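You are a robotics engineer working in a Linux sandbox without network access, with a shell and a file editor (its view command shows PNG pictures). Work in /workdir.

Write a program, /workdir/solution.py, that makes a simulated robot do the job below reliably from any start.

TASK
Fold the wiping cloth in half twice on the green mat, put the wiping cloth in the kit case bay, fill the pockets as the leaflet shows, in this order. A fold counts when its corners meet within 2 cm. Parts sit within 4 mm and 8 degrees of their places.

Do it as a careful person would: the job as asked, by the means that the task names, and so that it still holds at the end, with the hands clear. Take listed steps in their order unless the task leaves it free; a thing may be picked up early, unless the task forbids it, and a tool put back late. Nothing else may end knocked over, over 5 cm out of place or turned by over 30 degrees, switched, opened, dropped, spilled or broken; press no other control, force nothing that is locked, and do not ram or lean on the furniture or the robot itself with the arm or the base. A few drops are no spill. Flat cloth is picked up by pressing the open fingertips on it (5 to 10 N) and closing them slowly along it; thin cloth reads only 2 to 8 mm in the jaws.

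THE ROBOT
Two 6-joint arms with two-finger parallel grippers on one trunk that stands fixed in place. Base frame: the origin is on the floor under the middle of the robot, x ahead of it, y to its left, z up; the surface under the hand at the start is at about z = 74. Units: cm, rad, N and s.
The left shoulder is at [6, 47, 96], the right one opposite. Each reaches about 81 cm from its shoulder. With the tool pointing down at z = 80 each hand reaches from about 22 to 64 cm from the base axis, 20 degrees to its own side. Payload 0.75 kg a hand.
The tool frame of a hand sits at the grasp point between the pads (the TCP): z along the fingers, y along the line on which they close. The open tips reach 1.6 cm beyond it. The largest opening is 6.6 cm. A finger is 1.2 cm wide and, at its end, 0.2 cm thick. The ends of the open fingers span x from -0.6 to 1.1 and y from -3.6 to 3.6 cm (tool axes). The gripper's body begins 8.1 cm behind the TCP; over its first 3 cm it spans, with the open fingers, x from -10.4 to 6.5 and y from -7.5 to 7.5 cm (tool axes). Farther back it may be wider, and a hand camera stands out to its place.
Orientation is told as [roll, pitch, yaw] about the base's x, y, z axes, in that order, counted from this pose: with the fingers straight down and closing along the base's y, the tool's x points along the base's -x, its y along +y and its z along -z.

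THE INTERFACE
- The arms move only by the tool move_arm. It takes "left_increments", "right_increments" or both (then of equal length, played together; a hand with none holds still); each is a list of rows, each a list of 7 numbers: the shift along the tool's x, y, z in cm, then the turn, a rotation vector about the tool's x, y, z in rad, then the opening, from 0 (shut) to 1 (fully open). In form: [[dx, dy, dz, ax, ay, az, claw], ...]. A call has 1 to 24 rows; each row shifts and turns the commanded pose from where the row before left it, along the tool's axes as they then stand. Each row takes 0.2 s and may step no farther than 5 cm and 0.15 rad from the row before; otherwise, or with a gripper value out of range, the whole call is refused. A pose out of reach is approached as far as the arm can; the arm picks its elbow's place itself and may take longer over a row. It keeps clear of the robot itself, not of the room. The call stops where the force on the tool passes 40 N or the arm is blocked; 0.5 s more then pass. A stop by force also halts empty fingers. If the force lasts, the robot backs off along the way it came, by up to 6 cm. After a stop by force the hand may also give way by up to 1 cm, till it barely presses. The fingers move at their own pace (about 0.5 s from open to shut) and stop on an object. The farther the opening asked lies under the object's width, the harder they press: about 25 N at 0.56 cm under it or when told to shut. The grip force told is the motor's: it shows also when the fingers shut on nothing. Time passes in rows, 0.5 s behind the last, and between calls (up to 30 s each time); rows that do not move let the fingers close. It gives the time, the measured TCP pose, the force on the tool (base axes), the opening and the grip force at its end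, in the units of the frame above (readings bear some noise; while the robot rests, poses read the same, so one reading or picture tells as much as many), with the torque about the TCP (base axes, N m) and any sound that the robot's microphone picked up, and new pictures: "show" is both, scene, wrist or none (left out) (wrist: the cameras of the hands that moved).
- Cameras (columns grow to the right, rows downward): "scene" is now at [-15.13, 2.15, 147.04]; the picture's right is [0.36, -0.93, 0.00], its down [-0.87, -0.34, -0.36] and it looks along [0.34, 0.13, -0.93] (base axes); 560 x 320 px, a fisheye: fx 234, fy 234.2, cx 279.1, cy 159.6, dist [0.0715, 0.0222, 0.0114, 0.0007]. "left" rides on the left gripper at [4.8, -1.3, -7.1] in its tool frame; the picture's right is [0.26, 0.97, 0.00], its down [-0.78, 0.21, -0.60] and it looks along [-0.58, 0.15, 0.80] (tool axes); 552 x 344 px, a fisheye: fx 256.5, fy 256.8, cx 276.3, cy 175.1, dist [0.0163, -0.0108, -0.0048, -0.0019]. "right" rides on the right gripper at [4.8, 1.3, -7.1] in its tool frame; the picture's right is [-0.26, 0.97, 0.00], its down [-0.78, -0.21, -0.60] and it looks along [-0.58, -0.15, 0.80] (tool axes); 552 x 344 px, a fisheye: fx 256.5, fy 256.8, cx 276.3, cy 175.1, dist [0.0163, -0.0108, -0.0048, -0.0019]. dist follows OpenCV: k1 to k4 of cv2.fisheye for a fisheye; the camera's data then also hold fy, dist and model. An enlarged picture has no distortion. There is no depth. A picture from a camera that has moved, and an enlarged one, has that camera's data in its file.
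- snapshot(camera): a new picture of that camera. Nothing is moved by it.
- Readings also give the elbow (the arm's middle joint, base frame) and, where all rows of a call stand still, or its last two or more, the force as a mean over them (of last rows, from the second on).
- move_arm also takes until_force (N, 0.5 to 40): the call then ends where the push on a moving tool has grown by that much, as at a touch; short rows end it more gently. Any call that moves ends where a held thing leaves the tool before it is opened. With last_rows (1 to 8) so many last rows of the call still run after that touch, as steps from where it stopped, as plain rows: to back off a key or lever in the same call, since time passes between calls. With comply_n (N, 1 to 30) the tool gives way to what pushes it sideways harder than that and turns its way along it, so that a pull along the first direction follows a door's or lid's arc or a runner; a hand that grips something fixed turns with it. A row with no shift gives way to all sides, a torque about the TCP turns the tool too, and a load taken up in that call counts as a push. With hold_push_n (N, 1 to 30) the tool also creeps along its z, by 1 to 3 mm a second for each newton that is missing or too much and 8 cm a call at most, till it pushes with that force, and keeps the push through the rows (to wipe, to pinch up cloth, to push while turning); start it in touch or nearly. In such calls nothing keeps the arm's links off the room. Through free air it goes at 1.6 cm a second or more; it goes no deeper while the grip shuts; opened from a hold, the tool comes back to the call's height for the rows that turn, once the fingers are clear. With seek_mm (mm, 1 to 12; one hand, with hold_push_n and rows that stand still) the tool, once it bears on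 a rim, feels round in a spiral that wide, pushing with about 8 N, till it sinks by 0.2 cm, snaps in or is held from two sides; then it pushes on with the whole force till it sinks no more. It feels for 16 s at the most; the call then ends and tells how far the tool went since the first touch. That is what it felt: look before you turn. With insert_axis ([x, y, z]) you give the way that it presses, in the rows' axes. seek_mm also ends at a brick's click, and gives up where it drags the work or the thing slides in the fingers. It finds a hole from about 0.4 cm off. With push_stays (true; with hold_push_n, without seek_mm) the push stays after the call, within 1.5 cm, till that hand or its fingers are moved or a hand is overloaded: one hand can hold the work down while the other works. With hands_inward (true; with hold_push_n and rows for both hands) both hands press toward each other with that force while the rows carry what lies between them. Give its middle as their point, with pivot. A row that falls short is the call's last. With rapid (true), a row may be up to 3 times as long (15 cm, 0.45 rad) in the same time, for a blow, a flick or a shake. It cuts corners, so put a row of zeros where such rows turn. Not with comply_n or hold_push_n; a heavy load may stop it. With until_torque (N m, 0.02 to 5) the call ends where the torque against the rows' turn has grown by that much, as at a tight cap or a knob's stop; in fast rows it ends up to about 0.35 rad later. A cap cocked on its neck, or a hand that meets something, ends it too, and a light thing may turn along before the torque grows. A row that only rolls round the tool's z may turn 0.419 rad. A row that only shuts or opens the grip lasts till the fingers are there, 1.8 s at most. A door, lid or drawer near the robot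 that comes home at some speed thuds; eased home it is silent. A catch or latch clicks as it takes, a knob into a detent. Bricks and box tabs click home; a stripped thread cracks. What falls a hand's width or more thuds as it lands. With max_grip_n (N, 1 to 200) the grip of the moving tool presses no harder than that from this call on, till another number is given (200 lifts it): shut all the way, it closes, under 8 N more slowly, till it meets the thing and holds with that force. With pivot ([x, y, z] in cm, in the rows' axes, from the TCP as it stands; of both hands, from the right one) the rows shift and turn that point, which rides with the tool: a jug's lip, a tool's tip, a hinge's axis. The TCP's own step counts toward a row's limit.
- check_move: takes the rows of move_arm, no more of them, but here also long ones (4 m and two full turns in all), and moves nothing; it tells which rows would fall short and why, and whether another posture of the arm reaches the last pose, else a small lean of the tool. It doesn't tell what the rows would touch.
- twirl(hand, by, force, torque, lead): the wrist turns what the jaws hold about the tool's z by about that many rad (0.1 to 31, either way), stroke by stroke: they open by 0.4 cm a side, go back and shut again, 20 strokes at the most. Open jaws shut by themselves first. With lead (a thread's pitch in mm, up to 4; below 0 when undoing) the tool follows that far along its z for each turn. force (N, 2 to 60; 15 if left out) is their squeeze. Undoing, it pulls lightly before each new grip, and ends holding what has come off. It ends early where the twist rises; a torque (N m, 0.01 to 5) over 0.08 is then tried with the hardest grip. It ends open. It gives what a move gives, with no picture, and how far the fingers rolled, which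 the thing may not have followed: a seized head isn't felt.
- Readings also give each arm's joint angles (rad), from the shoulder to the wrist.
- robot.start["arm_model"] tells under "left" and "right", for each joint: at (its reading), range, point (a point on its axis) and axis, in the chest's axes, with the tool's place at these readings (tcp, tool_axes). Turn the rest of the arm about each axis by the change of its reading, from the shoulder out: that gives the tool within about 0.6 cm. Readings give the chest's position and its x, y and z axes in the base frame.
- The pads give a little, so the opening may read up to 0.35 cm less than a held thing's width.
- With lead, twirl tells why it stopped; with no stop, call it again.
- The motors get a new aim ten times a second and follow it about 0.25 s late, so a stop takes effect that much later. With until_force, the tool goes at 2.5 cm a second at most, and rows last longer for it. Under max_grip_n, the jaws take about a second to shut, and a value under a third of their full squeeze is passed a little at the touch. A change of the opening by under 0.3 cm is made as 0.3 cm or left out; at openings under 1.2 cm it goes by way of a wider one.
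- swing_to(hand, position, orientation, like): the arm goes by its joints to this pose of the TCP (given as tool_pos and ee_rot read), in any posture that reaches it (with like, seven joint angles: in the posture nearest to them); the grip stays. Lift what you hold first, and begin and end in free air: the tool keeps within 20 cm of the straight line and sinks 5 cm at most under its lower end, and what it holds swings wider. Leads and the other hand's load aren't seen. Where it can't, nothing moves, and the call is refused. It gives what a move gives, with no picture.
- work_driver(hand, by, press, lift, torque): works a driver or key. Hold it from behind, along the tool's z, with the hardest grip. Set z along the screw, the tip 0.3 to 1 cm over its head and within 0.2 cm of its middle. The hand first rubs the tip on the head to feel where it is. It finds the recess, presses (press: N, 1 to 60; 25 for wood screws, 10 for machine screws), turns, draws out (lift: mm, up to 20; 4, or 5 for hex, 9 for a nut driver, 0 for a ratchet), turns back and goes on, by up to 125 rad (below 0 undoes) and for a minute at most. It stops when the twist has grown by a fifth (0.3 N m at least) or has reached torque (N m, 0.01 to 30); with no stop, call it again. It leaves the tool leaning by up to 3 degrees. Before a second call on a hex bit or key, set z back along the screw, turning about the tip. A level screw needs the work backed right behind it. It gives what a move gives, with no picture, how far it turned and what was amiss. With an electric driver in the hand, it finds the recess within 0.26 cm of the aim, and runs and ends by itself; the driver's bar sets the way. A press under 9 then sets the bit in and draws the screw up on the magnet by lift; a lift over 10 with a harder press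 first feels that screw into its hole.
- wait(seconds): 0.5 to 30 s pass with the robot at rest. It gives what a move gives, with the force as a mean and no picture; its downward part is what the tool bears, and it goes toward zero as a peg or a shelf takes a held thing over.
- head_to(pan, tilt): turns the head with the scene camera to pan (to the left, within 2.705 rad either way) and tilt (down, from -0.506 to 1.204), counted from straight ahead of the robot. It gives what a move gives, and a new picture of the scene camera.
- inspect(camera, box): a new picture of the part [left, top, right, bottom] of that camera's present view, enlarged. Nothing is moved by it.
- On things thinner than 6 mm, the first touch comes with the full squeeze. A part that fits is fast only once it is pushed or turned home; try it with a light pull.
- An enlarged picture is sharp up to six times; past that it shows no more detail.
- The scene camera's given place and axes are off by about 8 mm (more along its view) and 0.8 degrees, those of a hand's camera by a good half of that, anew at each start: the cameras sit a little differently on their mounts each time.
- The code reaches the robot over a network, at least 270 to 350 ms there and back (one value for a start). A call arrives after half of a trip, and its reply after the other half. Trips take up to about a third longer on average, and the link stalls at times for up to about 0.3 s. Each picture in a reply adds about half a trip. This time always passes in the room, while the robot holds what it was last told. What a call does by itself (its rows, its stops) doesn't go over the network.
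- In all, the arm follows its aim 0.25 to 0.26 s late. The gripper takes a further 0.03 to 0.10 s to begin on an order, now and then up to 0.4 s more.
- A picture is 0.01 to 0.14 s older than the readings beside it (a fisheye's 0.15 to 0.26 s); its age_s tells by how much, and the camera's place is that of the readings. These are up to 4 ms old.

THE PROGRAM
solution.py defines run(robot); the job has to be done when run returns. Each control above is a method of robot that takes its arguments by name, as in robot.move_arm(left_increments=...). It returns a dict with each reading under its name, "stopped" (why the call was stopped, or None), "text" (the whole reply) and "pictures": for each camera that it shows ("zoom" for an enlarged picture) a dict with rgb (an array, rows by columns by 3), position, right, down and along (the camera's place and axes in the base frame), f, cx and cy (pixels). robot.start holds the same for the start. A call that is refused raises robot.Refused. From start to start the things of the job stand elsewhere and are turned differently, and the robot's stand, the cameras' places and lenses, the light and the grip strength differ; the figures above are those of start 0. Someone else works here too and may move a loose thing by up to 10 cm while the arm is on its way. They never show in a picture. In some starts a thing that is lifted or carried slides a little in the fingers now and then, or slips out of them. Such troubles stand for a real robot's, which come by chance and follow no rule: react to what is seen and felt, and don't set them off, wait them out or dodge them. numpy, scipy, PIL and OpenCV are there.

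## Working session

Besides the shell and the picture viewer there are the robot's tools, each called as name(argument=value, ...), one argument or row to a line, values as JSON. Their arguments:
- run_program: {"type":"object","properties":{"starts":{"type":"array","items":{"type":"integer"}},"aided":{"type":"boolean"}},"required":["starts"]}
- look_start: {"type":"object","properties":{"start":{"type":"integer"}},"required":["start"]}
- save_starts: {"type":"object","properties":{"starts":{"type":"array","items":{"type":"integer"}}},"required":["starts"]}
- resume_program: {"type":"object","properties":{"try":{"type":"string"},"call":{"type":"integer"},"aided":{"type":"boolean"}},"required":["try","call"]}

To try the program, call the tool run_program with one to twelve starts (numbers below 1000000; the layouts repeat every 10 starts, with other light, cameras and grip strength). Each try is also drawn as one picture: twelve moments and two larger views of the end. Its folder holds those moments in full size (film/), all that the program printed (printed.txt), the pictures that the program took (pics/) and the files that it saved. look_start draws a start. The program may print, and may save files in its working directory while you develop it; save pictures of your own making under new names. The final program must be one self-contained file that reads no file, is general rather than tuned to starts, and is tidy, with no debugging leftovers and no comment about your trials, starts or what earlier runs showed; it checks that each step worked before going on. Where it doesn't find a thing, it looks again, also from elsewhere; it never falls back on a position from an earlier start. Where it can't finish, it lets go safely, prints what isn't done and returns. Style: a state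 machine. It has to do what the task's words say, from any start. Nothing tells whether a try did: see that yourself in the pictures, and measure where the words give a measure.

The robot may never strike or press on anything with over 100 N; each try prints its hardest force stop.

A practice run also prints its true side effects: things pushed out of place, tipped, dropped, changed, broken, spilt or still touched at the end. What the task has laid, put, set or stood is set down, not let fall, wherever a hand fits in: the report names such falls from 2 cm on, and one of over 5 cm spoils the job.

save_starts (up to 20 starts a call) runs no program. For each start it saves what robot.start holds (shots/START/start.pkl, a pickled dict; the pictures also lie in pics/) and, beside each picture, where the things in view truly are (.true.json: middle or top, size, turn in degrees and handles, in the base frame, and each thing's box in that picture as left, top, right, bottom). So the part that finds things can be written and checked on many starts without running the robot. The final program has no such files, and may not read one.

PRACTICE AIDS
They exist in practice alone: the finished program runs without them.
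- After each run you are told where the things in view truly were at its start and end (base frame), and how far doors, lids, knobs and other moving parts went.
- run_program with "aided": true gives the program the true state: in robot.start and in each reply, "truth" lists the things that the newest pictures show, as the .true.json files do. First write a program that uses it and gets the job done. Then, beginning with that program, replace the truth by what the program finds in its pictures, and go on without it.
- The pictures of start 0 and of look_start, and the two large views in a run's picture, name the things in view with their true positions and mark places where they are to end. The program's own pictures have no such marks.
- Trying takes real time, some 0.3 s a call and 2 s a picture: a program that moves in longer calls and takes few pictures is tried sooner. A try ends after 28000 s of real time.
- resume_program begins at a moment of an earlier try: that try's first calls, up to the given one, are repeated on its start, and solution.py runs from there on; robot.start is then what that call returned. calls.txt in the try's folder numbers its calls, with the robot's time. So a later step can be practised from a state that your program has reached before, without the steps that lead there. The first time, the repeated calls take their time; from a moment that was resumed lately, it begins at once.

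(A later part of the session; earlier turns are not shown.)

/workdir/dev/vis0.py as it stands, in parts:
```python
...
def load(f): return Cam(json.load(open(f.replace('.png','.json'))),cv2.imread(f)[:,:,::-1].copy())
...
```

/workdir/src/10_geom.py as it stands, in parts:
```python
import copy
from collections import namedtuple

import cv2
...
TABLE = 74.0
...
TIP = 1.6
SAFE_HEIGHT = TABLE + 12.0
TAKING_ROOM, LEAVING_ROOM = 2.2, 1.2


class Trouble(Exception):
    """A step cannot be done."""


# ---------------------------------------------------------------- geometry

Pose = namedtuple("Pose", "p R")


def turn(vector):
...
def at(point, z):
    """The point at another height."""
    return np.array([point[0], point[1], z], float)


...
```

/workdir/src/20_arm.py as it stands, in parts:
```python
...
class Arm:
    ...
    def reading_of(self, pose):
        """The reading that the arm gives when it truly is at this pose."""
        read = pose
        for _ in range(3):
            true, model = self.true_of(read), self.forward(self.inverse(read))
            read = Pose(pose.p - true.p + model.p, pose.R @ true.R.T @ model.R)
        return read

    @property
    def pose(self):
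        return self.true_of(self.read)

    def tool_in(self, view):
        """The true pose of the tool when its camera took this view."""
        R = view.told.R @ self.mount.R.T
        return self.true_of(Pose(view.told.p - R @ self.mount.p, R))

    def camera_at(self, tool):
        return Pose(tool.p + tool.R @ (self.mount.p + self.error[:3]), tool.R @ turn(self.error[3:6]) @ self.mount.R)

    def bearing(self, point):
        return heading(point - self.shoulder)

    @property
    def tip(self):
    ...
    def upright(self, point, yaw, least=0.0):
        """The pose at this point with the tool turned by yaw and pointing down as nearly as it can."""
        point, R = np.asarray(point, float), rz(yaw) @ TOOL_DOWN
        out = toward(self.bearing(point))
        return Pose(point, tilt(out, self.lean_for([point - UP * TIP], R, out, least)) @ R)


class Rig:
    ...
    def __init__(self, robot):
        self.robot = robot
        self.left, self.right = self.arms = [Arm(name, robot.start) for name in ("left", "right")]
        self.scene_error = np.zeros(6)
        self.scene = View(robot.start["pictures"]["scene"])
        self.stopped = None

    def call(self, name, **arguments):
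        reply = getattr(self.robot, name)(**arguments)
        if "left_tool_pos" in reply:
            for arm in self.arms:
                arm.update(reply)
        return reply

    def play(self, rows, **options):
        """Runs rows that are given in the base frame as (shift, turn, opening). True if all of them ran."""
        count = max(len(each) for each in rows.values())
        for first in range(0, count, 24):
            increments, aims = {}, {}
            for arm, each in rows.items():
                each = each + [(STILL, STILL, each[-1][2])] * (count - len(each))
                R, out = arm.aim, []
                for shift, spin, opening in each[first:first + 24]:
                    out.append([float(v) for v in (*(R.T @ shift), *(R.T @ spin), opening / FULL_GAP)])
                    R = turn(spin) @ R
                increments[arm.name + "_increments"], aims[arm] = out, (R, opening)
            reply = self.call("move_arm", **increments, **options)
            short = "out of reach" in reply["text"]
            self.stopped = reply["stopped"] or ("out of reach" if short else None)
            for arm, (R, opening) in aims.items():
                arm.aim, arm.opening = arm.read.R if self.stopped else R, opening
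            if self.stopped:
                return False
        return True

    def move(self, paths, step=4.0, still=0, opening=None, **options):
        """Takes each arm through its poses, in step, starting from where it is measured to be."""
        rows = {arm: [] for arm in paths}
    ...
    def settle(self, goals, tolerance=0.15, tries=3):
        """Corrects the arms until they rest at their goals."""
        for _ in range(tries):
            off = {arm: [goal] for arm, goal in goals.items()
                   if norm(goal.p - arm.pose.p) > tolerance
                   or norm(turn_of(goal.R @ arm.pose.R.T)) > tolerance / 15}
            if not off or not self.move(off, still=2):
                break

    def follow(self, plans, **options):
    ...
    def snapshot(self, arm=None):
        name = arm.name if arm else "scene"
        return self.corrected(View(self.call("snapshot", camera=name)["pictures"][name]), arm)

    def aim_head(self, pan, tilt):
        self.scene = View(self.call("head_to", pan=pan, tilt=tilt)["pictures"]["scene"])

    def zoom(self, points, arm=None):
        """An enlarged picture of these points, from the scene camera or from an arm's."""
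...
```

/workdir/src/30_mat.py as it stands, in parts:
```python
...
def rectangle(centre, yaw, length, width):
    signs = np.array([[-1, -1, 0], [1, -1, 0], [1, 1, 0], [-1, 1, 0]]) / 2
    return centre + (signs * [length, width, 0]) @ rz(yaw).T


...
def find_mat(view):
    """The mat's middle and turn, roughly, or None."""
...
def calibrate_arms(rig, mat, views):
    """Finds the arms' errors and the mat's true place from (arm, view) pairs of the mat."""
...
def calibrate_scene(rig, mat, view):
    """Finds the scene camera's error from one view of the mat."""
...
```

View /workdir/view/a.png

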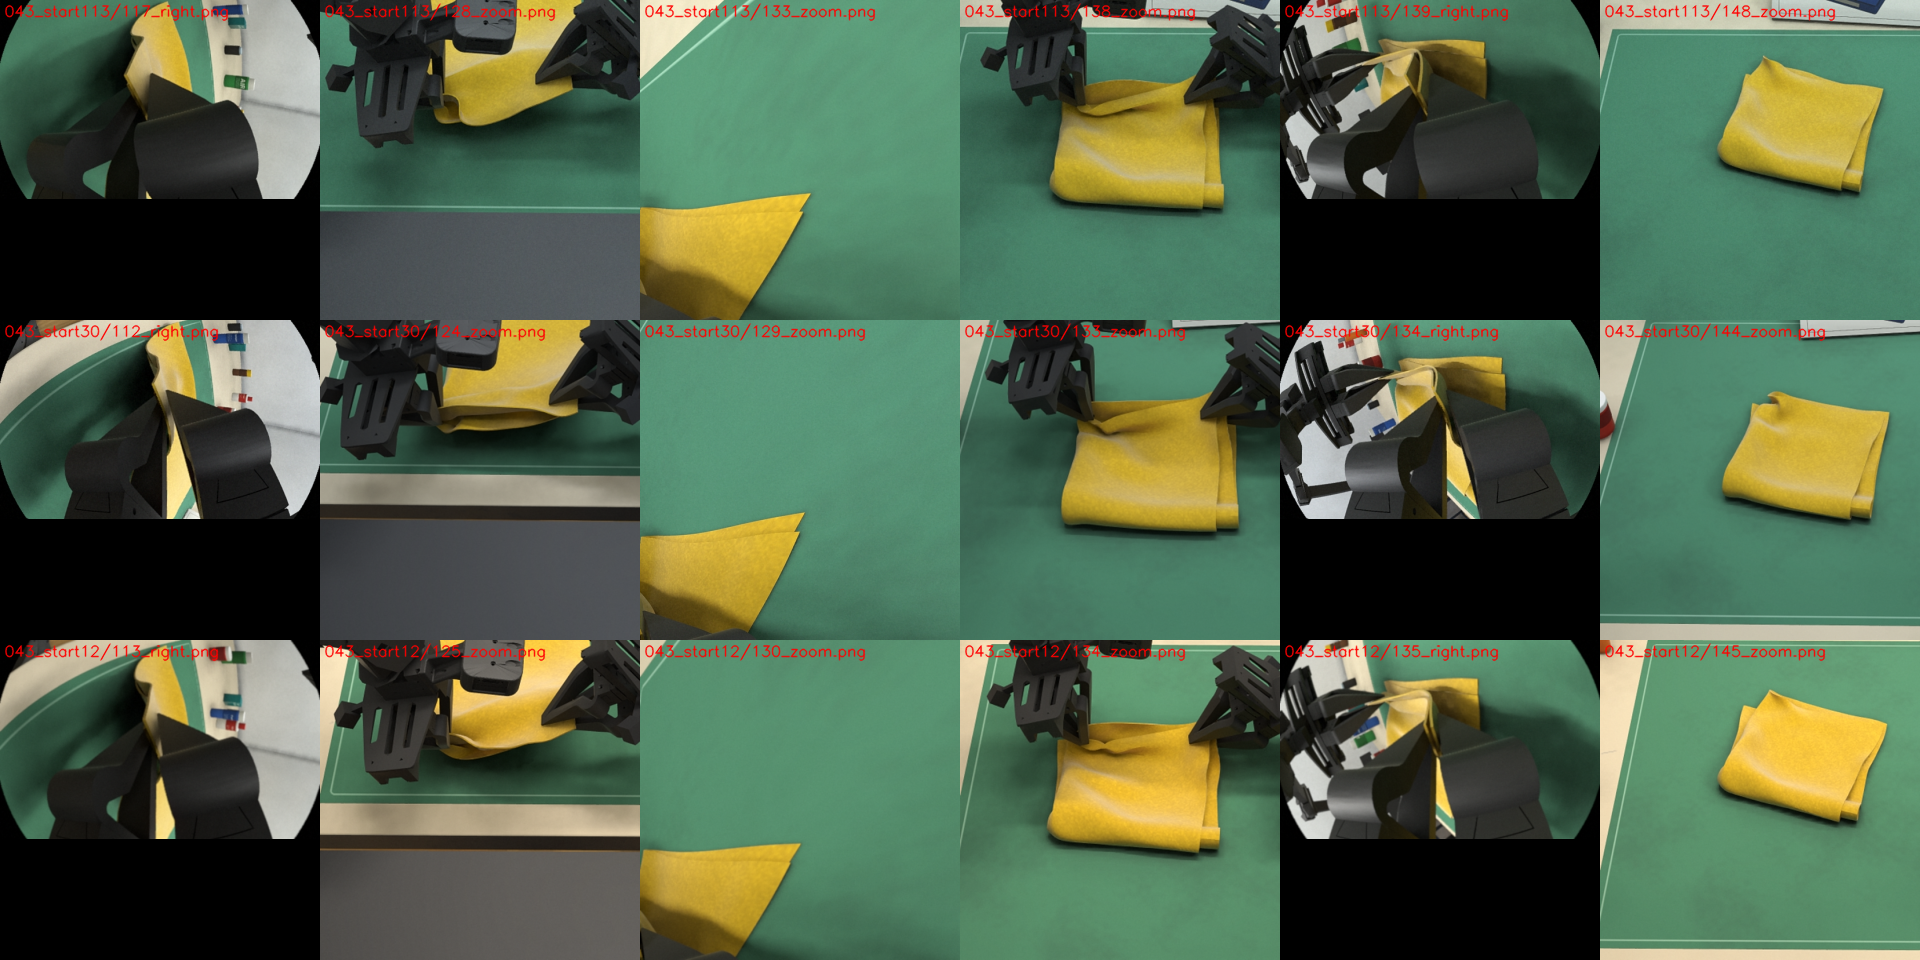

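```bash
cd /workdir; for f in 033 035 037 039 041; do echo == $f; awk '/laid2/,/withdraw/' dev/old_cloth_$f.py | cut -c1-190; done; python3 - <<'E'
import glob,re,ast,numpy as np
np.set_printoptions(precision=1,suppress=True,linewidth=200)
for n in range(31,44):
  R=[]
  for d in sorted(glob.glob('runs/0%d_*'%n)):
    try: L=open(d+'/log.txt').read().split('\n'); D={}
    except: continue
    for l in L:
        m=re.match(r'## (\d+) (\S+) (\[\[.*?\]\]) (\S+) (\S+)',l)
        if m: D[m[2]]=np.array(ast.literal_eval(m[3]))
    if 'laid2' not in D or 'fold2' not in D: continue
    A,B=D['laid2'],D['fold2']
    R.append(np.r_[(B[[0,3]]-A[[0,3]]).mean(0)[:2],(B[2]-A[2]-(B[[0,3]]-A[[0,3]]).mean(0))[:2]])
  if R: print(n,len(R),np.median(R,0),np.std(R,0))
E
```

```text
== 033
    look(rig, 'laid2', goal, 28); note('tip', rig.right.tip - near)
    let_go(rig, {arm: -ahead for arm in edges}, (1.5, 3, 4.2, 4.2))
    go(corner, ahead, (end - 2.1 - OPT['sweep'], low + 1.5), (end - 2.6 - OPT['sweep'], 11), step=1.2)
    withdraw(rig, edges)
== 035
== 037
    C = look(rig, 'laid2', far - ahead * 8 + aside * 8, 28); note('tip', right.tip - far, 'FLAP', *((C[[1, 2]] - right.tip) @ right.pose.R))

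    def free_right():
        let_go(rig, {right: STILL}, (1.5, 1.9, 1.9))
        held = right.pose
        rig.move({right: [Pose(held.p - aside * 4.5 + UP * 2.5, held.R), Pose(held.p - aside * 7 + UP * 9, held.R @ rz(-0.4))]}, step=1.0)

    def free_left():
        let_go(rig, {left: STILL}, (1.5, 2.6, 2.6))
        rig.move({left: [Pose(left.pose.p + ahead * 0.7 + UP * 4, left.pose.R), Pose(left.pose.p + ahead * 1.5 + aside * 3 + UP * 10, left.pose.R)]}, step=1.2)

    steps = [free_right, free_left][::OPT['order']]
    steps[0](); look(rig, 'out2', far - ahead * 8 + aside * 8, 28); steps[1]()
    rig.move({right: [right.upright([42, -25, 96], -1.5)]})
    withdraw(rig, rig.arms)
== 039
    look(rig, 'laid2', end, 30); note('laid', *[arm.tip for arm in rig.arms])
    let_go(rig, {right: -AHEAD * OPT['give']}, (1.5, 2.6, 2.6))
    held = right.pose
    rig.move({right: [Pose(held.p - held.R[:, 2] * 5, held.R), Pose(held.p - held.R[:, 2] * 7 + UP * 6, held.R)]}, step=1.0)
    look(rig, 'out2', end, 30)
    let_go(rig, {left: -AHEAD}, (1.5, 2.6, 2.6))
    held = left.pose
    rig.move({left: [Pose(held.p - AHEAD * 2 + UP * 1.5, held.R), Pose(held.p - AHEAD * 3 + UP * 9, held.R)]}, step=1.2)
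    withdraw(rig, rig.arms)
== 041
    C = look(rig, 'laid2', middle, 28); note('tip', right.tip - target, np.round(ends[right], 2), 'FLAP', *((C[[1, 2]] - right.tip) @ right.pose.R))
    let_go(rig, {left: STILL}, (1.5, 2.8, 2.8))
    rig.move({left: [Pose(left.pose.p + ahead * 0.7 + UP * 4, left.pose.R), Pose(left.pose.p + ahead * 1.5 + aside * 3 + UP * 10, left.pose.R)]}, step=1.2)
    look(rig, 'left2', middle, 28); rig.snapshot(right)
    low = right.tip
    rig.follow({right: [(flat_hand(low, aside, -2.98, gap, 1.15), gap) for gap in (0.0, 1.5, 2.2, 3.0, 3.0)]})
    held = right.pose
    rig.move({right: [Pose(held.p - aside * 4.5 + UP * 1.0, held.R), Pose(held.p - aside * 7 + UP * 9, held.R @ rz(-0.4))]}, step=1.0)
    look(rig, 'out2', middle, 28)
    rig.move({right: [right.upright([42, -25, 96], -1.5)]})
    withdraw(rig, rig.arms)
31 12 [-3.1 -0.7  3.1  0.7] [1.4 0.6 1.6 0.6]
32 10 [-2.3 -0.9 -0.8  0.3] [1.3 1.4 1.3 0.7]
33 10 [-1.  -0.  -2.2 -0.2] [1.5 0.3 1.1 0.8]
36 5 [-0.6 -4.5  5.8  5.9] [0.2 0.3 1.1 2.7]
37 10 [-0.1 -2.1  2.3 -0.5] [0.3 2.3 4.1 2.4]
38 11 [-0.4  1.3  0.  -0.4] [0.9 0.7 0.5 1.1]
39 11 [-0.1  0.  -0.2 -0.1] [0.5 0.4 0.2 0.3]
40 11 [-0.1  0.   0.6 -1.1] [0.2 1.5 0.8 0.2]
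41 11 [-0.4 -4.4  0.4 -1.5] [0.5 2.  2.  0.5]
42 12 [-1.  -4.8  0.8 -0.9] [0.3 0.5 0.4 0.6]
43 11 [-0.8 -5.   0.8 -1.1] [0.3 0.5 0.3 0.3]
```

```bash
cd /workdir; python3 - <<'E'
import glob,re,ast,numpy as np
np.set_printoptions(precision=1,suppress=True,linewidth=200)
for n in (37,40,41):
  for d in sorted(glob.glob('runs/0%d_*'%n)):
    try: L=open(d+'/log.txt').read().split('\n'); D={}
    except: continue
    for l in L:
        m=re.match(r'## (\d+) (\S+) (\[\[.*?\]\]) (\S+) (\S+)',l)
        if m: D[m[2]]=np.array(ast.literal_eval(m[3]))
    if 'laid2' not in D or 'fold2' not in D: continue
    s=''
    for k in ('laid2','left2','out2','fold2'):
        if k in D: A=D[k]; b=A[[0,3]].mean(0); s+=' |%s %s %s b%s'%(k,A[1]-b,A[2]-b,(b-D['laid2'][[0,3]].mean(0))[:2])
    print(d[5:],[l for l in L if l.startswith('VAR')][0][-14:],s)
E
```

```text
037_start1 1, 'low': 2.2}  |laid2 [-2.3  1.7  4.3] [-1.4  0.7  3.8] b[0. 0.] |out2 [-2.2  2.1  3.9] [-1.8  1.2  3.9] b[-0.5  0.6] |fold2 [-0.4  1.9  0.6] [0.2 1.1 0.4] b[-0.5  0.6]
037_start106 1, 'low': 2.8}  |laid2 [ 1.8 12.7  3.4] [ 3.4 10.8  5.8] b[0. 0.] |out2 [ 2.9 14.6  3.4] [13.2  9.4  2.5] b[0. 0.] |fold2 [ 2.8 14.1  2.4] [13.8  9.4  0. ] b[-0.3 -0.1]
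037_start113 1, 'low': 2.2}  |laid2 [0.2 1.2 3.6] [ 0.  -0.1  3.3] b[0. 0.] |out2 [0.1 1.6 3.7] [0.1 0.3 3.3] b[-0.  -0.3] |fold2 [1.3 2.6 2.2] [ 1.7  1.3 -0.1] b[ 0.  -3.8]
037_start23 1, 'low': 2.8}  |laid2 [-4.7  2.4  2.8] [-3.5  2.7  3.2] b[0. 0.] |out2 [-3.5  0.9  2.1] [-2.5  1.1  2.4] b[ 0.6 -0.5] |fold2 [-3.8  0.9  0.5] [-3.2 -1.5  1.3] b[-0.2 -4.7]
037_start30 1, 'low': 2.2}  |laid2 [-1.9  5.8  5.4] [0.1 4.5 5.2] b[0. 0.] |out2 [1.  4.2 2. ] [1.3 2.  1.1] b[ 0.8 -0.2] |fold2 [1.  3.2 0.5] [2.  1.6 0.3] b[-0.1 -3.1]
037_start45 1, 'low': 2.2}  |laid2 [-2.6  2.4  5. ] [-1.9  0.6  4.8] b[0. 0.] |out2 [-1.4  3.7  2.9] [-0.   3.7  2.7] b[-0.1 -1.9] |fold2 [-0.5  3.6  1. ] [0.8 3.7 0.8] b[-0.1 -1.9]
037_start56 1, 'low': 2.8}  |laid2 [-3.5  2.8  5.6] [-2.7  1.9  5. ] b[0. 0.] |out2 [-0.5  4.2  0.9] [0.6 3.7 0.4] b[0.4 2.6] |fold2 [-1.   4.2  1.2] [0.6 3.6 0.2] b[0.5 3.2]
037_start67 1, 'low': 2.8}  |laid2 [-4.8 16.5  2.1] [-2.1  8.4  1.7] b[0. 0.] |out2 [-4.9 16.6  2.1] [-0.4  9.   1. ] b[0. 0.] |fold2 [-4.9 16.5  2. ] [10.8  6.6  0.2] b[0. 0.]
037_start78 1, 'low': 2.2}  |laid2 [0.5 1.7 4.3] [ 1.1 -0.3  5. ] b[0. 0.] |out2 [0.7 1.6 4.2] [ 1.4 -0.5  4.8] b[ 0.  -0.1] |fold2 [0.9 0.3 2.3] [ 1.2 -1.9  2.1] b[-0.1 -3.1]
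037_start89 1, 'low': 2.2}  |laid2 [-3.1  4.4  2.8] [-1.5  1.5  3.3] b[0. 0.] |out2 [0.1 5.3 2.2] [ 1.5  5.8 -0.1] b[-0.5 -2.4] |fold2 [0.  4.6 1.9] [1.8 4.8 0.1] b[-0.5 -2.4]
040_start1  'slope': 0.5}  |laid2 [-13.7   5.1   2. ] [-3.4 -7.4  2. ] b[0. 0.] |left2 [-13.7   5.1   2. ] [-3.2 -7.3  1.9] b[-0.1  0. ] |out2 [-13.6   5.1   2. ] [-3.2 -8.8  0.6] b[-0.1  0. ] |fold2 [-13.6   5.1   2. ] [-3.2 -8.8  0.6] b[-0.1  0. ]
040_start106  'slope': 0.5}  |laid2 [-1.6  0.7  4.1] [-1.4  0.2  4.3] b[0. 0.] |left2 [-1.5  0.7  4. ] [-1.4  0.2  4.2] b[0. 0.] |out2 [-1.2 -0.8  0.8] [ 0.5 -0.8  0.1] b[-0.1 -0.1] |fold2 [-1.2 -0.8  0.8] [ 0.5 -0.8  0.1] b[-0.1 -0.1]
040_start113  'slope': 0.5}  |laid2 [-0.4  0.6  3.9] [-0.4  0.1  4.1] b[0. 0.] |left2 [-0.4  0.6  3.9] [-0.4  0.1  4.1] b[0. 0.] |out2 [-0.3 -0.5  0.4] [ 0.3 -1.1  0.2] b[ 0.1 -0.3] |fold2 [-0.5 -0.4  0.5] [ 0.4 -1.1  0.4] b[0.  0.2]
040_start23  'slope': 0.5}  |laid2 [-14.4   1.    1.8] [-4.2 -8.8  1.9] b[0. 0.] |left2 [-13.9   0.6   1.3] [-3.9 -8.8  1.9] b[-0.2  0.1] |out2 [-13.9   0.6   1.3] [-3.6 -9.7  0.2] b[-0.2  0.1] |fold2 [-13.9   0.6   1.3] [-3.6 -9.7  0.2] b[-0.2  0.1]
040_start30  'slope': 0.5}  |laid2 [-1.1  0.9  3.9] [-1.1  0.2  4.3] b[0. 0.] |left2 [-1.1  0.9  3.9] [-1.1  0.2  4.2] b[0. 0.] |out2 [-0.2 -0.7  0.8] [ 1.2 -1.  -0.1] b[ 0.1 -0.2] |fold2 [-0.2 -0.7  0.8] [ 1.3 -0.9 -0.1] b[0.1 0.2]
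040_start45  'slope': 2.5}  |laid2 [-12.7   8.    1.5] [-5.3 -6.3  2.6] b[0. 0.] |left2 [-12.9   8.    1.4] [-5.3 -6.2  2.6] b[0. 0.] |out2 [-12.9   8.    1.4] [-5.4 -7.7  0.1] b[0. 0.] |fold2 [-12.9   8.    1.4] [-5.4 -7.7  0.1] b[0. 0.]
040_start56  'slope': 2.5}  |laid2 [-0.4  0.8  2.8] [-0.5  0.2  3.1] b[0. 0.] |left2 [-0.4  0.8  2.7] [-0.5  0.2  3. ] b[ 0. -0.] |out2 [-0.4 -0.3  0.5] [ 0.1 -0.6  0.3] b[-0.1 -0.2] |fold2 [-0.6 -0.3  0.5] [ 0.1 -0.6  0.3] b[-0.3  0.2]
040_start67  'slope': 2.5}  |laid2 [-2.   0.3  5.2] [-1.6 -0.1  5.3] b[0. 0.] |left2 [-2.   0.2  5.1] [-1.5 -0.2  5.2] b[0. 0.] |out2 [-2.1 -1.5  0.6] [-0.3 -1.2  1.3] b[-0. -0.] |fold2 [-2.1 -1.5  0.6] [-0.3 -1.2  1.3] b[-0. -0.]
040_start78  'slope': 2.5}  |laid2 [-1.2  0.2  2.7] [-0.7  0.   2.7] b[0. 0.] |left2 [-1.1  0.2  2.7] [-0.6  0.1  2.7] b[0. 0.] |out2 [-1.1 -0.3  0.6] [-0.1 -0.6  0.1] b[-0.5 -0.6] |fold2 [-1.2 -0.5  0.4] [-0.1 -0.8  0.2] b[-0.6 -0.3]
040_start89  'slope': 0.5}  |laid2 [-1.1  0.4  1.8] [-1.  -0.1  2.1] b[0. 0.] |left2 [-1.1  0.4  1.8] [-1.  -0.2  2.1] b[0.  0.1] |out2 [-1.8 -0.4  0.6] [-1.  -1.1  0.1] b[-0.6 -5.2] |fold2 [-1.8 -0.4  0.6] [-1.  -1.1  0.1] b[-0.6 -5.2]
040_start92  'slope': 0.5}  |laid2 [-0.4 -0.2  2.2] [-0.  -0.5  2.5] b[0. 0.] |left2 [-0.4  0.1  2.2] [-0.  -0.2  2.4] b[ 0.  -0.1] |out2 [-0.8 -1.1  0.5] [-0.1 -1.5  0.4] b[ 0.  -0.5] |fold2 [-1.  -1.5  0.5] [-0.1 -1.8  0.6] b[-0.3 -0.1]
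041_start1 4, 'hem': 3.2}  |laid2 [-12.8   6.1   2.5] [-5.2 -6.6  5.3] b[0. 0.] |left2 [-13.2   5.9   2.5] [ 1.5 -8.5  3.1] b[0. 0.] |out2 [-13.2   5.9   2.5] [ 2.  -9.1  0.2] b[0. 0.] |fold2 [-13.2   5.9   2.5] [ 2.  -9.1  0.2] b[0. 0.]
041_start106 0, 'hem': 3.2}  |laid2 [-0.1  2.1  3. ] [-0.1  0.7  3.4] b[0. 0.] |left2 [-0.4  2.2  3.4] [-0.1  0.8  3.4] b[0.1 0. ] |out2 [-0.3  0.9  0.6] [ 0.2 -0.7  0.2] b[-0.3 -4.5] |fold2 [-0.3  0.9  0.6] [ 0.2 -0.7  0.2] b[-0.3 -4.5]
041_start113 0, 'hem': 2.4}  |laid2 [0.3 2.9 3.2] [0.4 2.  3.6] b[0. 0.] |left2 [0.4 2.9 3.3] [0.5 2.  3.5] b[-0.1  0. ] |out2 [0.9 1.4 0.4] [1.2 0.6 0.2] b[-1.2 -5. ] |fold2 [0.9 1.4 0.4] [1.2 0.6 0.2] b[-1.2 -5. ]
041_start12 4, 'hem': 2.4}  |laid2 [-14.1   3.2   1.9] [ 0.6 -7.2  3.8] b[0. 0.] |left2 [-14.4   3.2   1.9] [ 0.9 -8.9  0.8] b[0.1 0. ] |out2 [-14.5   3.2   1.9] [ 0.5 -9.6  0. ] b[0.1 0. ] |fold2 [-14.5   3.2   1.9] [ 0.5 -9.6  0. ] b[0.1 0. ]
041_start23 4, 'hem': 3.2}  |laid2 [0.4 2.3 2.9] [0.8 2.2 2.8] b[0. 0.] |left2 [0.3 2.4 2.9] [0.8 2.1 2.6] b[0. 0.] |out2 [0.6 0.9 0.5] [1.7 1.  0.3] b[-1.4 -4.9] |fold2 [0.6 0.9 0.5] [1.7 1.  0.3] b[-1.4 -4.9]
041_start30 4, 'hem': 2.4}  |laid2 [0.1 3.7 3.8] [0.4 0.7 2.8] b[0. 0.] |left2 [0.6 2.9 2.8] [-0.9 -0.5  1.6] b[0. 0.] |out2 [0.7 0.7 0.3] [ 0.8 -0.7  0.2] b[-0.8 -4.4] |fold2 [0.7 0.7 0.3] [ 0.8 -0.7  0.2] b[-0.8 -4.4]
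041_start45 4, 'hem': 3.2}  |laid2 [-0.1  2.9  3.6] [-0.1  2.1  3.6] b[0. 0.] |left2 [0.  2.9 3.5] [0.  2.1 3.5] b[0. 0.] |out2 [0.2 1.1 0.6] [1.  0.8 0.2] b[-1.  -4.8] |fold2 [0.2 1.1 0.6] [1.  0.8 0.2] b[-1.  -4.8]
041_start56 4, 'hem': 2.4}  |laid2 [-12.6   4.2   1.4] [ 0.5 -7.4  3.3] b[0. 0.] |left2 [-13.1   3.7   1.2] [ 0.6 -7.6  3.1] b[0.1 0.2] |out2 [-13.1   3.7   1.2] [ 0.9 -8.6 -0.1] b[0.1 0.2] |fold2 [-13.1   3.7   1.2] [ 0.9 -8.6 -0.1] b[0.1 0.2]
041_start67 0, 'hem': 3.2}  |laid2 [0.2 2.6 3.3] [0.3 0.6 3. ] b[0. 0.] |left2 [0.4 1.7 1.8] [0.3 0.2 2. ] b[0. 0.] |out2 [0.5 0.6 0.4] [ 0.4 -1.5  0.4] b[-0.4 -3.2] |fold2 [0.5 0.6 0.4] [ 0.4 -1.5  0.4] b[-0.4 -3.2]
041_start78 0, 'hem': 2.4}  |laid2 [-0.8  2.9  2.6] [-0.5  1.7  2.5] b[0. 0.] |left2 [-0.6  2.9  2.6] [-0.5  1.8  2.7] b[0. 0.] |out2 [-0.2  1.5  0.5] [-0.4  0.1  0.2] b[-0.8 -4.5] |fold2 [-0.2  1.5  0.5] [-0.4  0.1  0.2] b[-0.8 -4.5]
041_start92 0, 'hem': 2.4}  |laid2 [-2.1  5.2  5. ] [-1.8 -0.2  0.1] b[0. 0.] |left2 [-3.   4.8  5.8] [-1.2 -1.1  0.8] b[0.1 0. ] |out2 [0.5 2.  0.5] [ 0.6 -2.  -0.1] b[-0.3 -2.6] |fold2 [0.5 2.  0.5] [ 0.6 -2.  -0.1] b[-0.3 -2.6]
```

```bash
cd /workdir; grep -h '!!' runs/04[0-5]_*/log.txt | sed -E 's/!! [0-9]+ //; s/[0-9]+(\.[0-9]+)?/N/g' | sort | uniq -c | sort -rn | cut -c1-260; grep -n -B3 -A3 '!!' runs/043_start78/log.txt | cut -c1-200 | head -40; grep -h "seek " runs/045_start203/log.txt | cut -c1-330 | head -4
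```

```text
     27    move_arm None ['left hand out of reach, approached as far as the arm can: row N (row N: the arm is stretched; short by N cm and N rad)']
     20    move_arm stopped in row N (right hand): it sank and bears again, or is held from two sides; the commanded pose is now the measured one []
     18    move_arm None ['right hand out of reach, approached as far as the arm can: row N (row N: joint N at its end (N is at the shoulder); short by N cm and N rad)']
     14    move_arm stopped in row N (left hand): the force on the tool passed its limit at N N (the readings are from after the stop); the commanded pose is now the measured one []
      9    move_arm None ["left hand out of reach, approached as far as the arm can: row N (row N: the arm would meet the robot's body; short by N cm and N rad)"]
      5    move_arm None ['right hand out of reach, approached as far as the arm can: row N (row N: joint N, N at its end (N is at the shoulder); short by N cm and N rad)']
      2    move_arm None ['left hand out of reach, approached as far as the arm can: row N (row N: joint N at its end (N is at the shoulder); short by N cm and N rad)']
      1    move_arm stopped in row N (right hand): the force on the tool passed its limit at N N (the readings are from after the stop); the commanded pose is now the measured one []
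      1    move_arm None ['right hand out of reach, approached as far as the arm can: row N (row N: the arm is stretched; short by N cm and N rad)']
18-MOUTH [2.4 2.8 1.7]
19-## 70 arch [[60.0, -2.0, 74.1], [31.7, -4.1, 74.1], [30.9, -4.5, 74.1], [59.1, -2.3, 74.2]] 0.49 76.1 pairs [ 1.   0.9 28.4 28.3] diag [29.2 27.5] xy 29.2
20-aimed 0.018591647141134125
21:   !! 72 move_arm stopped in row 7 (right hand): the force on the tool passed its limit at 40 N (the readings are from after the stop); the commanded pose is now the measured one []
22-## 73 under [[60.0, -2.0, 74.1], [31.8, -4.2, 74.1], [30.9, -4.5, 74.1], [59.1, -2.3, 74.2]] 0.49 76.1 pairs [ 1.   0.9 28.3 28.3] diag [29.2 27.4] xy 29.2
23-## 85 shut [[60.0, -2.0, 74.1], [29.1, -4.1, 74.1], [28.3, -4.4, 74.7], [59.1, -2.3, 74.2]] 0.51 75.6 pairs [ 1.   1.  31.  30.9] diag [31.8 30.1] xy 31.8
24-FLAP shut [ 3.59 -3.41 -2.36] [ 4.4  -3.05 -2.9 ] 0.0 reckoned [4.12 3.53]
   seek ['t: 159.1', 'left_tool_pos: [26.68, 59.39, 103.17]', 'left_ee_rot: [-0.077, -0.047, 0.314]'] [ 0.24  0.61 -2.49] [-0.  -2.8 -1.5]
```

```bash
cd /workdir; python3 - <<'E'
import pickle,numpy as np
L=pickle.load(open('runs/043_start78/log.pkl','rb'))
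for e in L[64:75]:
    r=e['r']; 
    if e['name']=='move_arm': print(e['n'],{k:(len(v) if 'incr' in k else v) for k,v in e['kw'].items() if k!='insert_axis'},r['left_tool_pos'],r['right_tool_pos'],r['right_ee_rot'],r['right_force'],r['stopped'])
print(L[71]['r']['text'][:600])
E
grep -h "kit case" -A0 runs/043_start78/printed.txt | head -3; ls runs/043_start78
```

```text
66 {'right_increments': 6} [32.29, 0.47, 75.68] [35.52, -5.6, 77.11] [0.998, 0.021, 0.086] [4.8, 1.6, -1.3] None
67 {'right_increments': 3} [32.34, 0.46, 75.68] [34.4, -5.37, 77.15] [0.995, 0.025, 0.098] [3.4, 2.4, -4.4] None
68 {'right_increments': 3} [32.34, 0.44, 75.68] [34.61, -5.46, 77.16] [0.993, 0.017, 0.094] [-0.7, -0.4, -2.0] None
69 {'right_increments': 5, 'hold_push_n': 3} [32.36, 0.43, 75.67] [35.04, -5.3, 77.43] [1.002, -0.005, 0.091] [-2.5, -2.3, 2.3] None
72 {'right_increments': 10, 'hold_push_n': 3} [32.38, 0.44, 75.67] [35.79, -2.97, 77.07] [1.011, -0.007, 0.069] [0.6, 0.5, 1.1] stopped in row 7 (right hand): the force on the tool passed its limit at 40 N (the readings are from after the stop); the commanded pose is now the measured one
74 {'right_increments': 3, 'left_increments': 3} [31.89, 0.21, 75.65] [35.52, -3.18, 77.74] [1.002, 0.005, 0.075] [3.7, 3.2, -3.8] None
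75 {'left_increments': 11} [31.79, 5.91, 85.9] [35.49, -3.22, 77.77] [1.0, 0.005, 0.075] [3.2, 1.7, -4.3] None
t: 130.4
left_tool_pos: [32.38, 0.44, 75.67]
left_ee_rot: [0.068, -0.691, -1.616]
left_force: [-1.5, 0.3, 4.6]
left_torque: [-0.02, -0.11, 0.13]
left_finger_gap: 0.0
left_grip_force: 25.2
left_joint angles: [0.922, 0.714, 0.0, 1.773, 1.433, 0.367, -1.981]
left_elbow: [20.61, 27.8, 114.82]
right_tool_pos: [35.79, -2.97, 77.07]
right_ee_rot: [1.011, -0.007, 0.069]
right_force: [0.6, 0.5, 1.1]
right_torque: [-0.1, 0.03, -0.09]
right_finger_gap: 4.39
right_grip_force: 0.2
right_joint angles: [0.721, 0.778, 0.0, 1.808, 1.801, 0.761, -0.929]
right_elbow: [25.01, -30.3, 113.19]
right joints allow a t
cal.pkl
calls.txt
film
film.png
log.pkl
log.txt
pics
printed.txt
solution.py
start.pkl
```

```bash
cd /workdir; grep -l 'passed its limit' runs/04[0-5]_*/log.txt | tr '\n' ' '; echo; for f in $(grep -l 'left hand): the force' runs/04[0-5]_*/log.txt | head -8); do echo $f; grep -B2 'left hand): the force' $f | cut -c1-170 | head -6; done; grep -h "robot's body" runs/04*/log.txt | head -3; grep -l "robot's body" runs/04*/log.txt;  python3 - <<'E'
import pickle,numpy as np,glob
L=pickle.load(open('runs/045_start203/log.pkl','rb'))
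for e in L:
    if 'seek_mm' in e['kw']: print([l for l in e['r']['text'].split('\n') if not l.startswith(('left_','right_','chest','head','t:'))])
E
```

```text
runs/043_start78/log.txt runs/044_start1/log.txt runs/044_start108/log.txt runs/044_start119/log.txt runs/044_start42/log.txt runs/044_start51/log.txt runs/044_start53/log.txt runs/044_start64/log.txt runs/044_start75/log.txt runs/044_start86/log.txt runs/044_start97/log.txt runs/045_start206/log.txt runs/045_start222/log.txt runs/045_start228/log.txt 
runs/044_start1/log.txt
mat [48.31  0.11  0.36] 0.5508333333333333 0.945 rise 0.06794665616847242 dq [ 0.15  0.02 -0.2   0.59  1.78  0.23] [-0.2  -0.58  0.71  1.44 -1.34 -0.97]
   !! 22 move_arm stopped in row 18 (left hand): the force on the tool passed its limit at 40 N (the readings are from after the stop); the commanded pose is now the meas
runs/044_start108/log.txt
mat [48.87  0.47  0.54] 0.4475 0.835 rise 0.004011710487161193 dq [ 1.05 -0.39 -0.18 -0.9   1.28 -3.66] [-0.04  0.09 -0.69  1.44 -1.73  0.12]
   !! 22 move_arm stopped in row 18 (left hand): the force on the tool passed its limit at 48 N (the readings are from after the stop); the commanded pose is now the meas
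runs/044_start119/log.txt
mat [49.28  0.12  0.36] 0.5458333333333333 0.91 rise 0.02860507051403588 dq [ 2.16 -1.01  0.97 -4.9  -1.4  -1.05] [-0.68 -0.5  -0.13  2.   -1.27  1.6 ]
   !! 22 move_arm stopped in row 17 (left hand): the force on the tool passed its limit at 40 N (the readings are from after the stop); the commanded pose is now the meas
runs/044_start42/log.txt
mat [48.45  0.17  0.47] 0.46041666666666664 0.785 rise -0.007160565897211301 dq [ 0.77 -0.04 -0.35 -1.26  2.15  3.18] [ 1.15 -0.27  0.68 -3.13 -1.78 -5.54]
   !! 22 move_arm stopped in row 18 (left hand): the force on the tool passed its limit at 40 N (the readings are from after the stop); the commanded pose is now the meas
runs/044_start51/log.txt
mat [48.49  0.35  0.26] 0.5316666666666666 0.94 rise 0.0740196724807982 dq [ 0.16  0.08 -0.35  0.61  1.93  0.29] [-0.37 -0.62  0.74  1.44 -1.21 -0.91]
   !! 22 move_arm stopped in row 18 (left hand): the force on the tool passed its limit at 48 N (the readings are from after the stop); the commanded pose is now the meas
runs/044_start53/log.txt
mat [42.93  4.96 -0.8 ] 0.5983333333333334 0.98 rise 0.045723989299258895 dq [-1.42 -0.27  0.17  2.99  0.48 -1.37] [-3.05 -1.09  0.53  7.01  2.97  1.67]
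   !! 22 move_arm stopped in row 18 (left hand): the force on the tool passed its limit at 41 N (the readings are from after the stop); the commanded pose is now the meas
runs/044_start64/log.txt
mat [43.84  5.21 -0.36] 0.6175 0.905 rise 0.11021224007897312 dq [-1.58  0.04  0.5   4.56 -2.64  2.72] [-1.25  0.24 -0.86  3.18  0.37 -3.65]
   !! 22 move_arm stopped in row 18 (left hand): the force on the tool passed its limit at 40 N (the readings are from after the stop); the commanded pose is now the meas
runs/044_start75/log.txt
mat [49.08  0.11 -0.25] 0.48041666666666666 0.775 rise 0.018815714924521425 dq [-0.61 -0.34  0.44  1.68 -2.26  2.23] [-0.7  -0.04 -0.41  1.66  0.01 -1.93]
   !! 22 move_arm stopped in row 18 (left hand): the force on the tool passed its limit at 40 N (the readings are from after the stop); the commanded pose is now the meas
   !! 80 move_arm None ["left hand out of reach, approached as far as the arm can: row 1 (row 1: the arm would meet the robot's body; short by 0.4 cm and 0.0 rad)"]
   !! 81 move_arm None ["left hand out of reach, approached as far as the arm can: row 1 (row 1: the arm would meet the robot's body; short by 0.0 cm and 0.0 rad)"]
   !! 79 move_arm None ["left hand out of reach, approached as far as the arm can: row 2 (row 2: the arm would meet the robot's body; short by 0.5 cm and 0.0 rad)"]
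runs/041_start106/log.txt
runs/041_start89/log.txt
["right joints allow a turn about the tool's z of: [5.236, -0.698]", 'the right tool went since the first touch: [0.17, -0.29, -0.09]']
```

```bash
cd /workdir; for f in runs/045_start206 runs/045_start222 runs/045_start228; do echo $f; grep -B6 -A2 'passed its limit' $f/log.txt | cut -c1-170 | head -22; done; grep -h "joint .* at its end" runs/04[35]*/log.txt | cut -c1-220 | head -8
```

```text
runs/045_start206
   top [ 0.27  0.02 -4.1 ] [0.1 1.2 0.2]
   at [-0.26 -0.08 -0.23] [ 0.2 -0.7  0.1]
   settled [-0.03  0.02  0.13] [-0.1 -0.1 -0.3]
   gap 3.24 3.3999999999966 30.8 [-0.01  0.02  0.16] [-0.1 -0.1 -0.3]
## 121 held2 0.59 0.77 [0.45 0.11 5.44] [-0.1   0.11 -0.18] [-0.07 -1.18 -0.6 ]
## 123 held2 0.69 0.75 [0.56 0.1  5.5 ] [ 0.12 -0.01  0.06] [-0.    1.27 -0.99]
   !! 125 move_arm stopped in row 12 (left hand): the force on the tool passed its limit at 40 N (the readings are from after the stop); the commanded pose is now the mea
   down 4.01 [34.41 -0.31 78.21] [-0.86  1.39] [ 0.5 -0.2  8.7]
## 135 sight2 0.01 0.11 [ 1.55 -0.69 -0.04]
runs/045_start222
   top [-0.17 -0.04 -4.54] [-0.1  0.1  0.2]
   at [-0.03  0.02 -0.2 ] [-0.1  0.1 -0.1]
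   settled [-0.03  0.02 -0.2 ] [-0.1  0.1 -0.1]
   gap 3.24 3.3999999999965995 32.8 [-0.03 -0.01 -0.13] [ 0.1  0.  -0.1]
## 124 held2 0.51 0.5 [-0.96  0.18  5.63] [-0.98  0.18 -0.3 ] [-0.35 -8.73  0.77]
## 126 held2 0.75 0.89 [-0.05  0.17  5.81] [ 0.91 -0.01  0.18] [0.32 8.23 0.93]
   !! 128 move_arm stopped in row 6 (left hand): the force on the tool passed its limit at 40 N (the readings are from after the stop); the commanded pose is now the meas
   down 5.39 [34.56 -0.43 79.32] [-0.79  1.74] [-1.6  2.9  7.3]
## 139 sight2 0.36 0.08 [-0.23  0.4  -0.26]
runs/045_start228
   top [-0.04 -0.01 -2.27] [-0.1  0.1  0.3]
   at [-0.05 -0.11 -0.01] [ 0.   0.2 -0.1]
   settled [-0.05 -0.11 -0.01] [ 0.   0.2 -0.1]
   gap 4.18 4.3999999999956 33.1 [-0.03 -0.23  0.23] [ 0.1  0.2 -0. ]
## 232 held4 0.64 0.77 [-0.12  0.03  5.15] [-0.14  0.03 -0.01] [ 0.5  -1.1   0.32]
## 234 held4 0.58 0.77 [-0.19  0.07  5.15] [-0.06  0.04 -0.01] [-0.53 -0.85 -0.6 ]
   !! 236 move_arm stopped in row 4 (left hand): the force on the tool passed its limit at 40 N (the readings are from after the stop); the commanded pose is now the meas
   !! 237 move_arm stopped in row 23 (left hand): the force on the tool passed its limit at 42 N (the readings are from after the stop); the commanded pose is now the mea
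   down 7.17 [35.45 -2.6  81.36] [-3.96  6.64] [-2.3  3.8  3.9]
RES ['ok', 'ok', 'ok', 'noR', 'noplanR']
   !! 106 move_arm None ['right hand out of reach, approached as far as the arm can: row 1 (row 1: joint 2, 6 at its end (1 is at the shoulder); short by 0.3 cm and 0.035 rad)']
   !! 137 move_arm None ['right hand out of reach, approached as far as the arm can: row 10 (row 10: joint 2 at its end (1 is at the shoulder); short by 0.8 cm and 0.052 rad)']
   !! 138 move_arm None ['right hand out of reach, approached as far as the arm can: row 1 (row 1: joint 2 at its end (1 is at the shoulder); short by 0.8 cm and 0.035 rad)']
   !! 139 move_arm None ['right hand out of reach, approached as far as the arm can: row 3 (row 3: joint 2 at its end (1 is at the shoulder); short by 0.5 cm and 0.017 rad)']
   !! 140 move_arm None ['right hand out of reach, approached as far as the arm can: row 4 (row 4: joint 2 at its end (1 is at the shoulder); short by 0.4 cm and 0.017 rad)']
   !! 45 move_arm None ['left hand out of reach, approached as far as the arm can: row 6 (row 6: joint 2 at its end (1 is at the shoulder); short by 1.1 cm and 0.0 rad)']
   !! 46 move_arm None ['left hand out of reach, approached as far as the arm can: row 1 (row 1: joint 2 at its end (1 is at the shoulder); short by 3.1 cm and 0.0 rad)']
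```

```bash
cd /workdir; cp -r src dev/src_045; python3 - <<'E'
import re
p='src/10_geom.py'; s=open(p).read()
s=s.replace('''import copy
from collections import namedtuple
''','''"""Folds the wiping cloth twice, lays it in the kit case's bay and seats the parts in their pockets."""
import copy
from collections import Counter, namedtuple
''')
s=s.replace('''    """A step cannot be done."""

''','''    """A step cannot be done."""


def require(condition, trouble):
    if not condition:
        raise Trouble(trouble)

''')
open(p,'w').write(s)
p='src/20_arm.py'; s=open(p).read()
s=s.replace('''        self.stopped = None

    def call''','''
    def call''')
s=s.replace('''    def play(self, rows, **options):
        """Runs rows that are given in the base frame as (shift, turn, opening). True if all of them ran."""''','''    def play(self, rows, may_stop=False, **options):
        """Runs rows that are given in the base frame as (shift, turn, opening). True if none was stopped."""''')
s=s.replace('''            short = "out of reach" in reply["text"]
            self.stopped = reply["stopped"] or ("out of reach" if short else None)
            for arm, (R, opening) in aims.items():
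                arm.aim, arm.opening = arm.read.R if self.stopped else R, opening
            if self.stopped:
                return False
        return True
''','''            for arm, (R, opening) in aims.items():
                short = reply["stopped"] or f"{arm.name} hand out of reach" in reply["text"]
                arm.aim, arm.opening = arm.read.R if short else R, opening
            if reply["stopped"]:
                require(may_stop, reply["stopped"])
                return False
        return True
''')
s=s.replace('''            if not off or not self.move(off, still=2):
                break
''','''            if off:
                self.move(off, still=2)
''')
s=s.replace('''    @property
    def tip(self):
        pose = self.pose
        return pose.p + pose.R[:, 2] * TIP
''','''    @property
    def tip(self):
        pose = self.pose
        return pose.p + pose.R[:, 2] * TIP

    @property
    def holds(self):
        return self.opening == 0 and self.gap > 0.1
''')
open(p,'w').write(s)
p='src/30_mat.py'; s=open(p).read()
s+='''

def calibrate(rig):
    """Finds the mat, and the errors of the arms and cameras from pictures of it. Returns the mat's middle."""
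    rig.move({arm: [arm.upright([30, 45 * arm.side, 106], 0)] for arm in rig.arms})
    rig.aim_head(0, HEAD_TILT)
    scene = rig.zoom(rectangle(np.array([46, 4, TABLE]), 0, 56, 62))
    mat = find_mat(scene)
    require(mat is not None, "the green mat is not in view")
    views = []
    for x, y, z, yaw, lean in ((-14, 16, 100, 0, 0), (-16, 16, 89, 0, 0), (-6, 16, 92, 0.7, 0.55),
                               (0, 17, 92, 2.6, 0), (0, 26, 97, 2.0, 0), (-14, 17, 89, 1.5, 0)):
        rig.move({arm: [arm.upright(at(mat, z) + [x, y * arm.side, 0], -yaw * arm.side, lean)] for arm in rig.arms},
                 still=3)
        views += [(arm, rig.snapshot(arm)) for arm in rig.arms]
    mat, agreement = calibrate_arms(rig, mat, views)
    scene_agreement = calibrate_scene(rig, mat, scene)
    calibrated(rig, mat, agreement, scene_agreement)  # dev
    require(agreement > 0.25 and scene_agreement > 0.4, "the pictures of the mat do not agree")
    return at(mat, TABLE)
'''
open(p,'w').write(s)
p='src/10_geom.py'; s=open(p).read()
s=s.replace("SAFE_HEIGHT = TABLE + 12.0\n","SAFE_HEIGHT = TABLE + 12.0\nHEAD_TILT = 0.8\n")
open(p,'w').write(s)
E
grep -h "^mat " runs/0[34]*/log.txt | awk '{gsub(/\[|\]/," "); print $5,$6}' | sort -n | awk 'NR<=3{print}'; grep -h "^mat " runs/0[34]*/log.txt | awk '{gsub(/\[|\]/," "); print $6}' | sort -n | head -3; grep -h " scene" runs/045*/log.txt | awk '{print $4,$5}' | sort | uniq -c; grep -h "^case" runs/045*/log.txt; cat dev/plan_t.py
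```

```text
0.40458333333333335 0.715
0.4058333333333333 0.71
0.42375 0.705
0.705
0.705
0.705
      6 1 1
      6 2 2
      6 3 3
     10 4 4
     10 5 5
     10 6 6
     10 7 7
      1 7 8
      9 8 8
case 1.0 [ 46.8  -25.09  74.  ] [46.6, -25.3, 76.0]
case 1.0 [ 45.05 -36.13  74.  ] [46.1, -36.2, 76.0]
case 1.0 [ 43.36 -33.44  74.  ] [43.9, -32.9, 76.0]
case 1.0 [ 46.87 -36.52  74.  ] [46.9, -36.6, 76.0]
case 1.0 [ 39.82 -34.12  74.  ] [39.6, -34.6, 76.0]
case 1.0 [ 38.25 -28.22  74.  ] [38.5, -28.1, 76.0]
case 1.0 [ 51.84 -32.39  74.  ] [51.8, -32.4, 76.0]
case 1.0 [ 46.35 -36.64  74.  ] [46.0, -36.5, 76.0]
case 1.0 [ 48.02 -33.36  74.  ] [47.6, -33.5, 76.0]
case 1.0 [ 49.16 -36.56  74.  ] [48.4, -36.5, 76.0]
exec(open('/workdir/dev/load.py').read())
import time
def world(no):
    T={}
    for f in sorted(glob.glob(f'/workdir/shots/{no}/pics/*.true.json')):
        d=json.load(open(f)); T.update({t['name']:t for t in (d if isinstance(d,list) else d['things'])})
    class F: start=pickle.load(open('/workdir/shots/%d/start.pkl'%no,'rb'))
    rig=Rig(F()); parts=kit_parts()
    for p in parts: p.pose=Pose(at(T[p.name]['centre'],74),rz(np.radians(T[p.name]['yaw'])))
    C=Case(parts); C.pose=Pose(at(T['kit case']['centre'],74),rz(np.radians(T['kit case']['yaw'])))
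    return rig,parts,C
def desc(a,part,pl,blocks):
    if not pl: return 'NONE'
    b=composed(part.pose,pl.grip); hp=hand_points(a,2*part.radius+2.2)
    return 'lean %.2f room %.1f q %s -> q %s room %.1f lift %.0f'%(np.arccos(-pl.grip.R[2,2]),clearance(hp,b,blocks),a.inverse(b)[3:].round(1),a.inverse(pl.end)[3:].round(1),clearance(hand_points(a,2*part.radius+1.2),pl.end,blocks),pl.path[0].p[2]-b.p[2])
if __name__=='__main__':
  for no in range(10):
    rig,parts,C=world(no); L,R=rig.arms; print(no)
    for p in parts:
        t=time.time(); blocks=[part_block(o) for o in parts if o is not p]+room_blocks(C)
        S=np.array([34,0,74.]); S=Pose(S,rz(R.bearing(S)+np.pi/2))
        a=desc(L,p,plan_transfer(L,p,S,blocks,[case_block(C)]),blocks); p.pose=S
        goal=composed(C.pose,Pose(p.pocket+UP*.4,np.eye(3)))
        b=desc(R,p,plan_transfer(R,p,goal,blocks,[case_block(C)]),blocks); p.pose=goal
        print('  %-6s'%p.name[:6],a,'|',b,'%.1f'%(time.time()-t))
```

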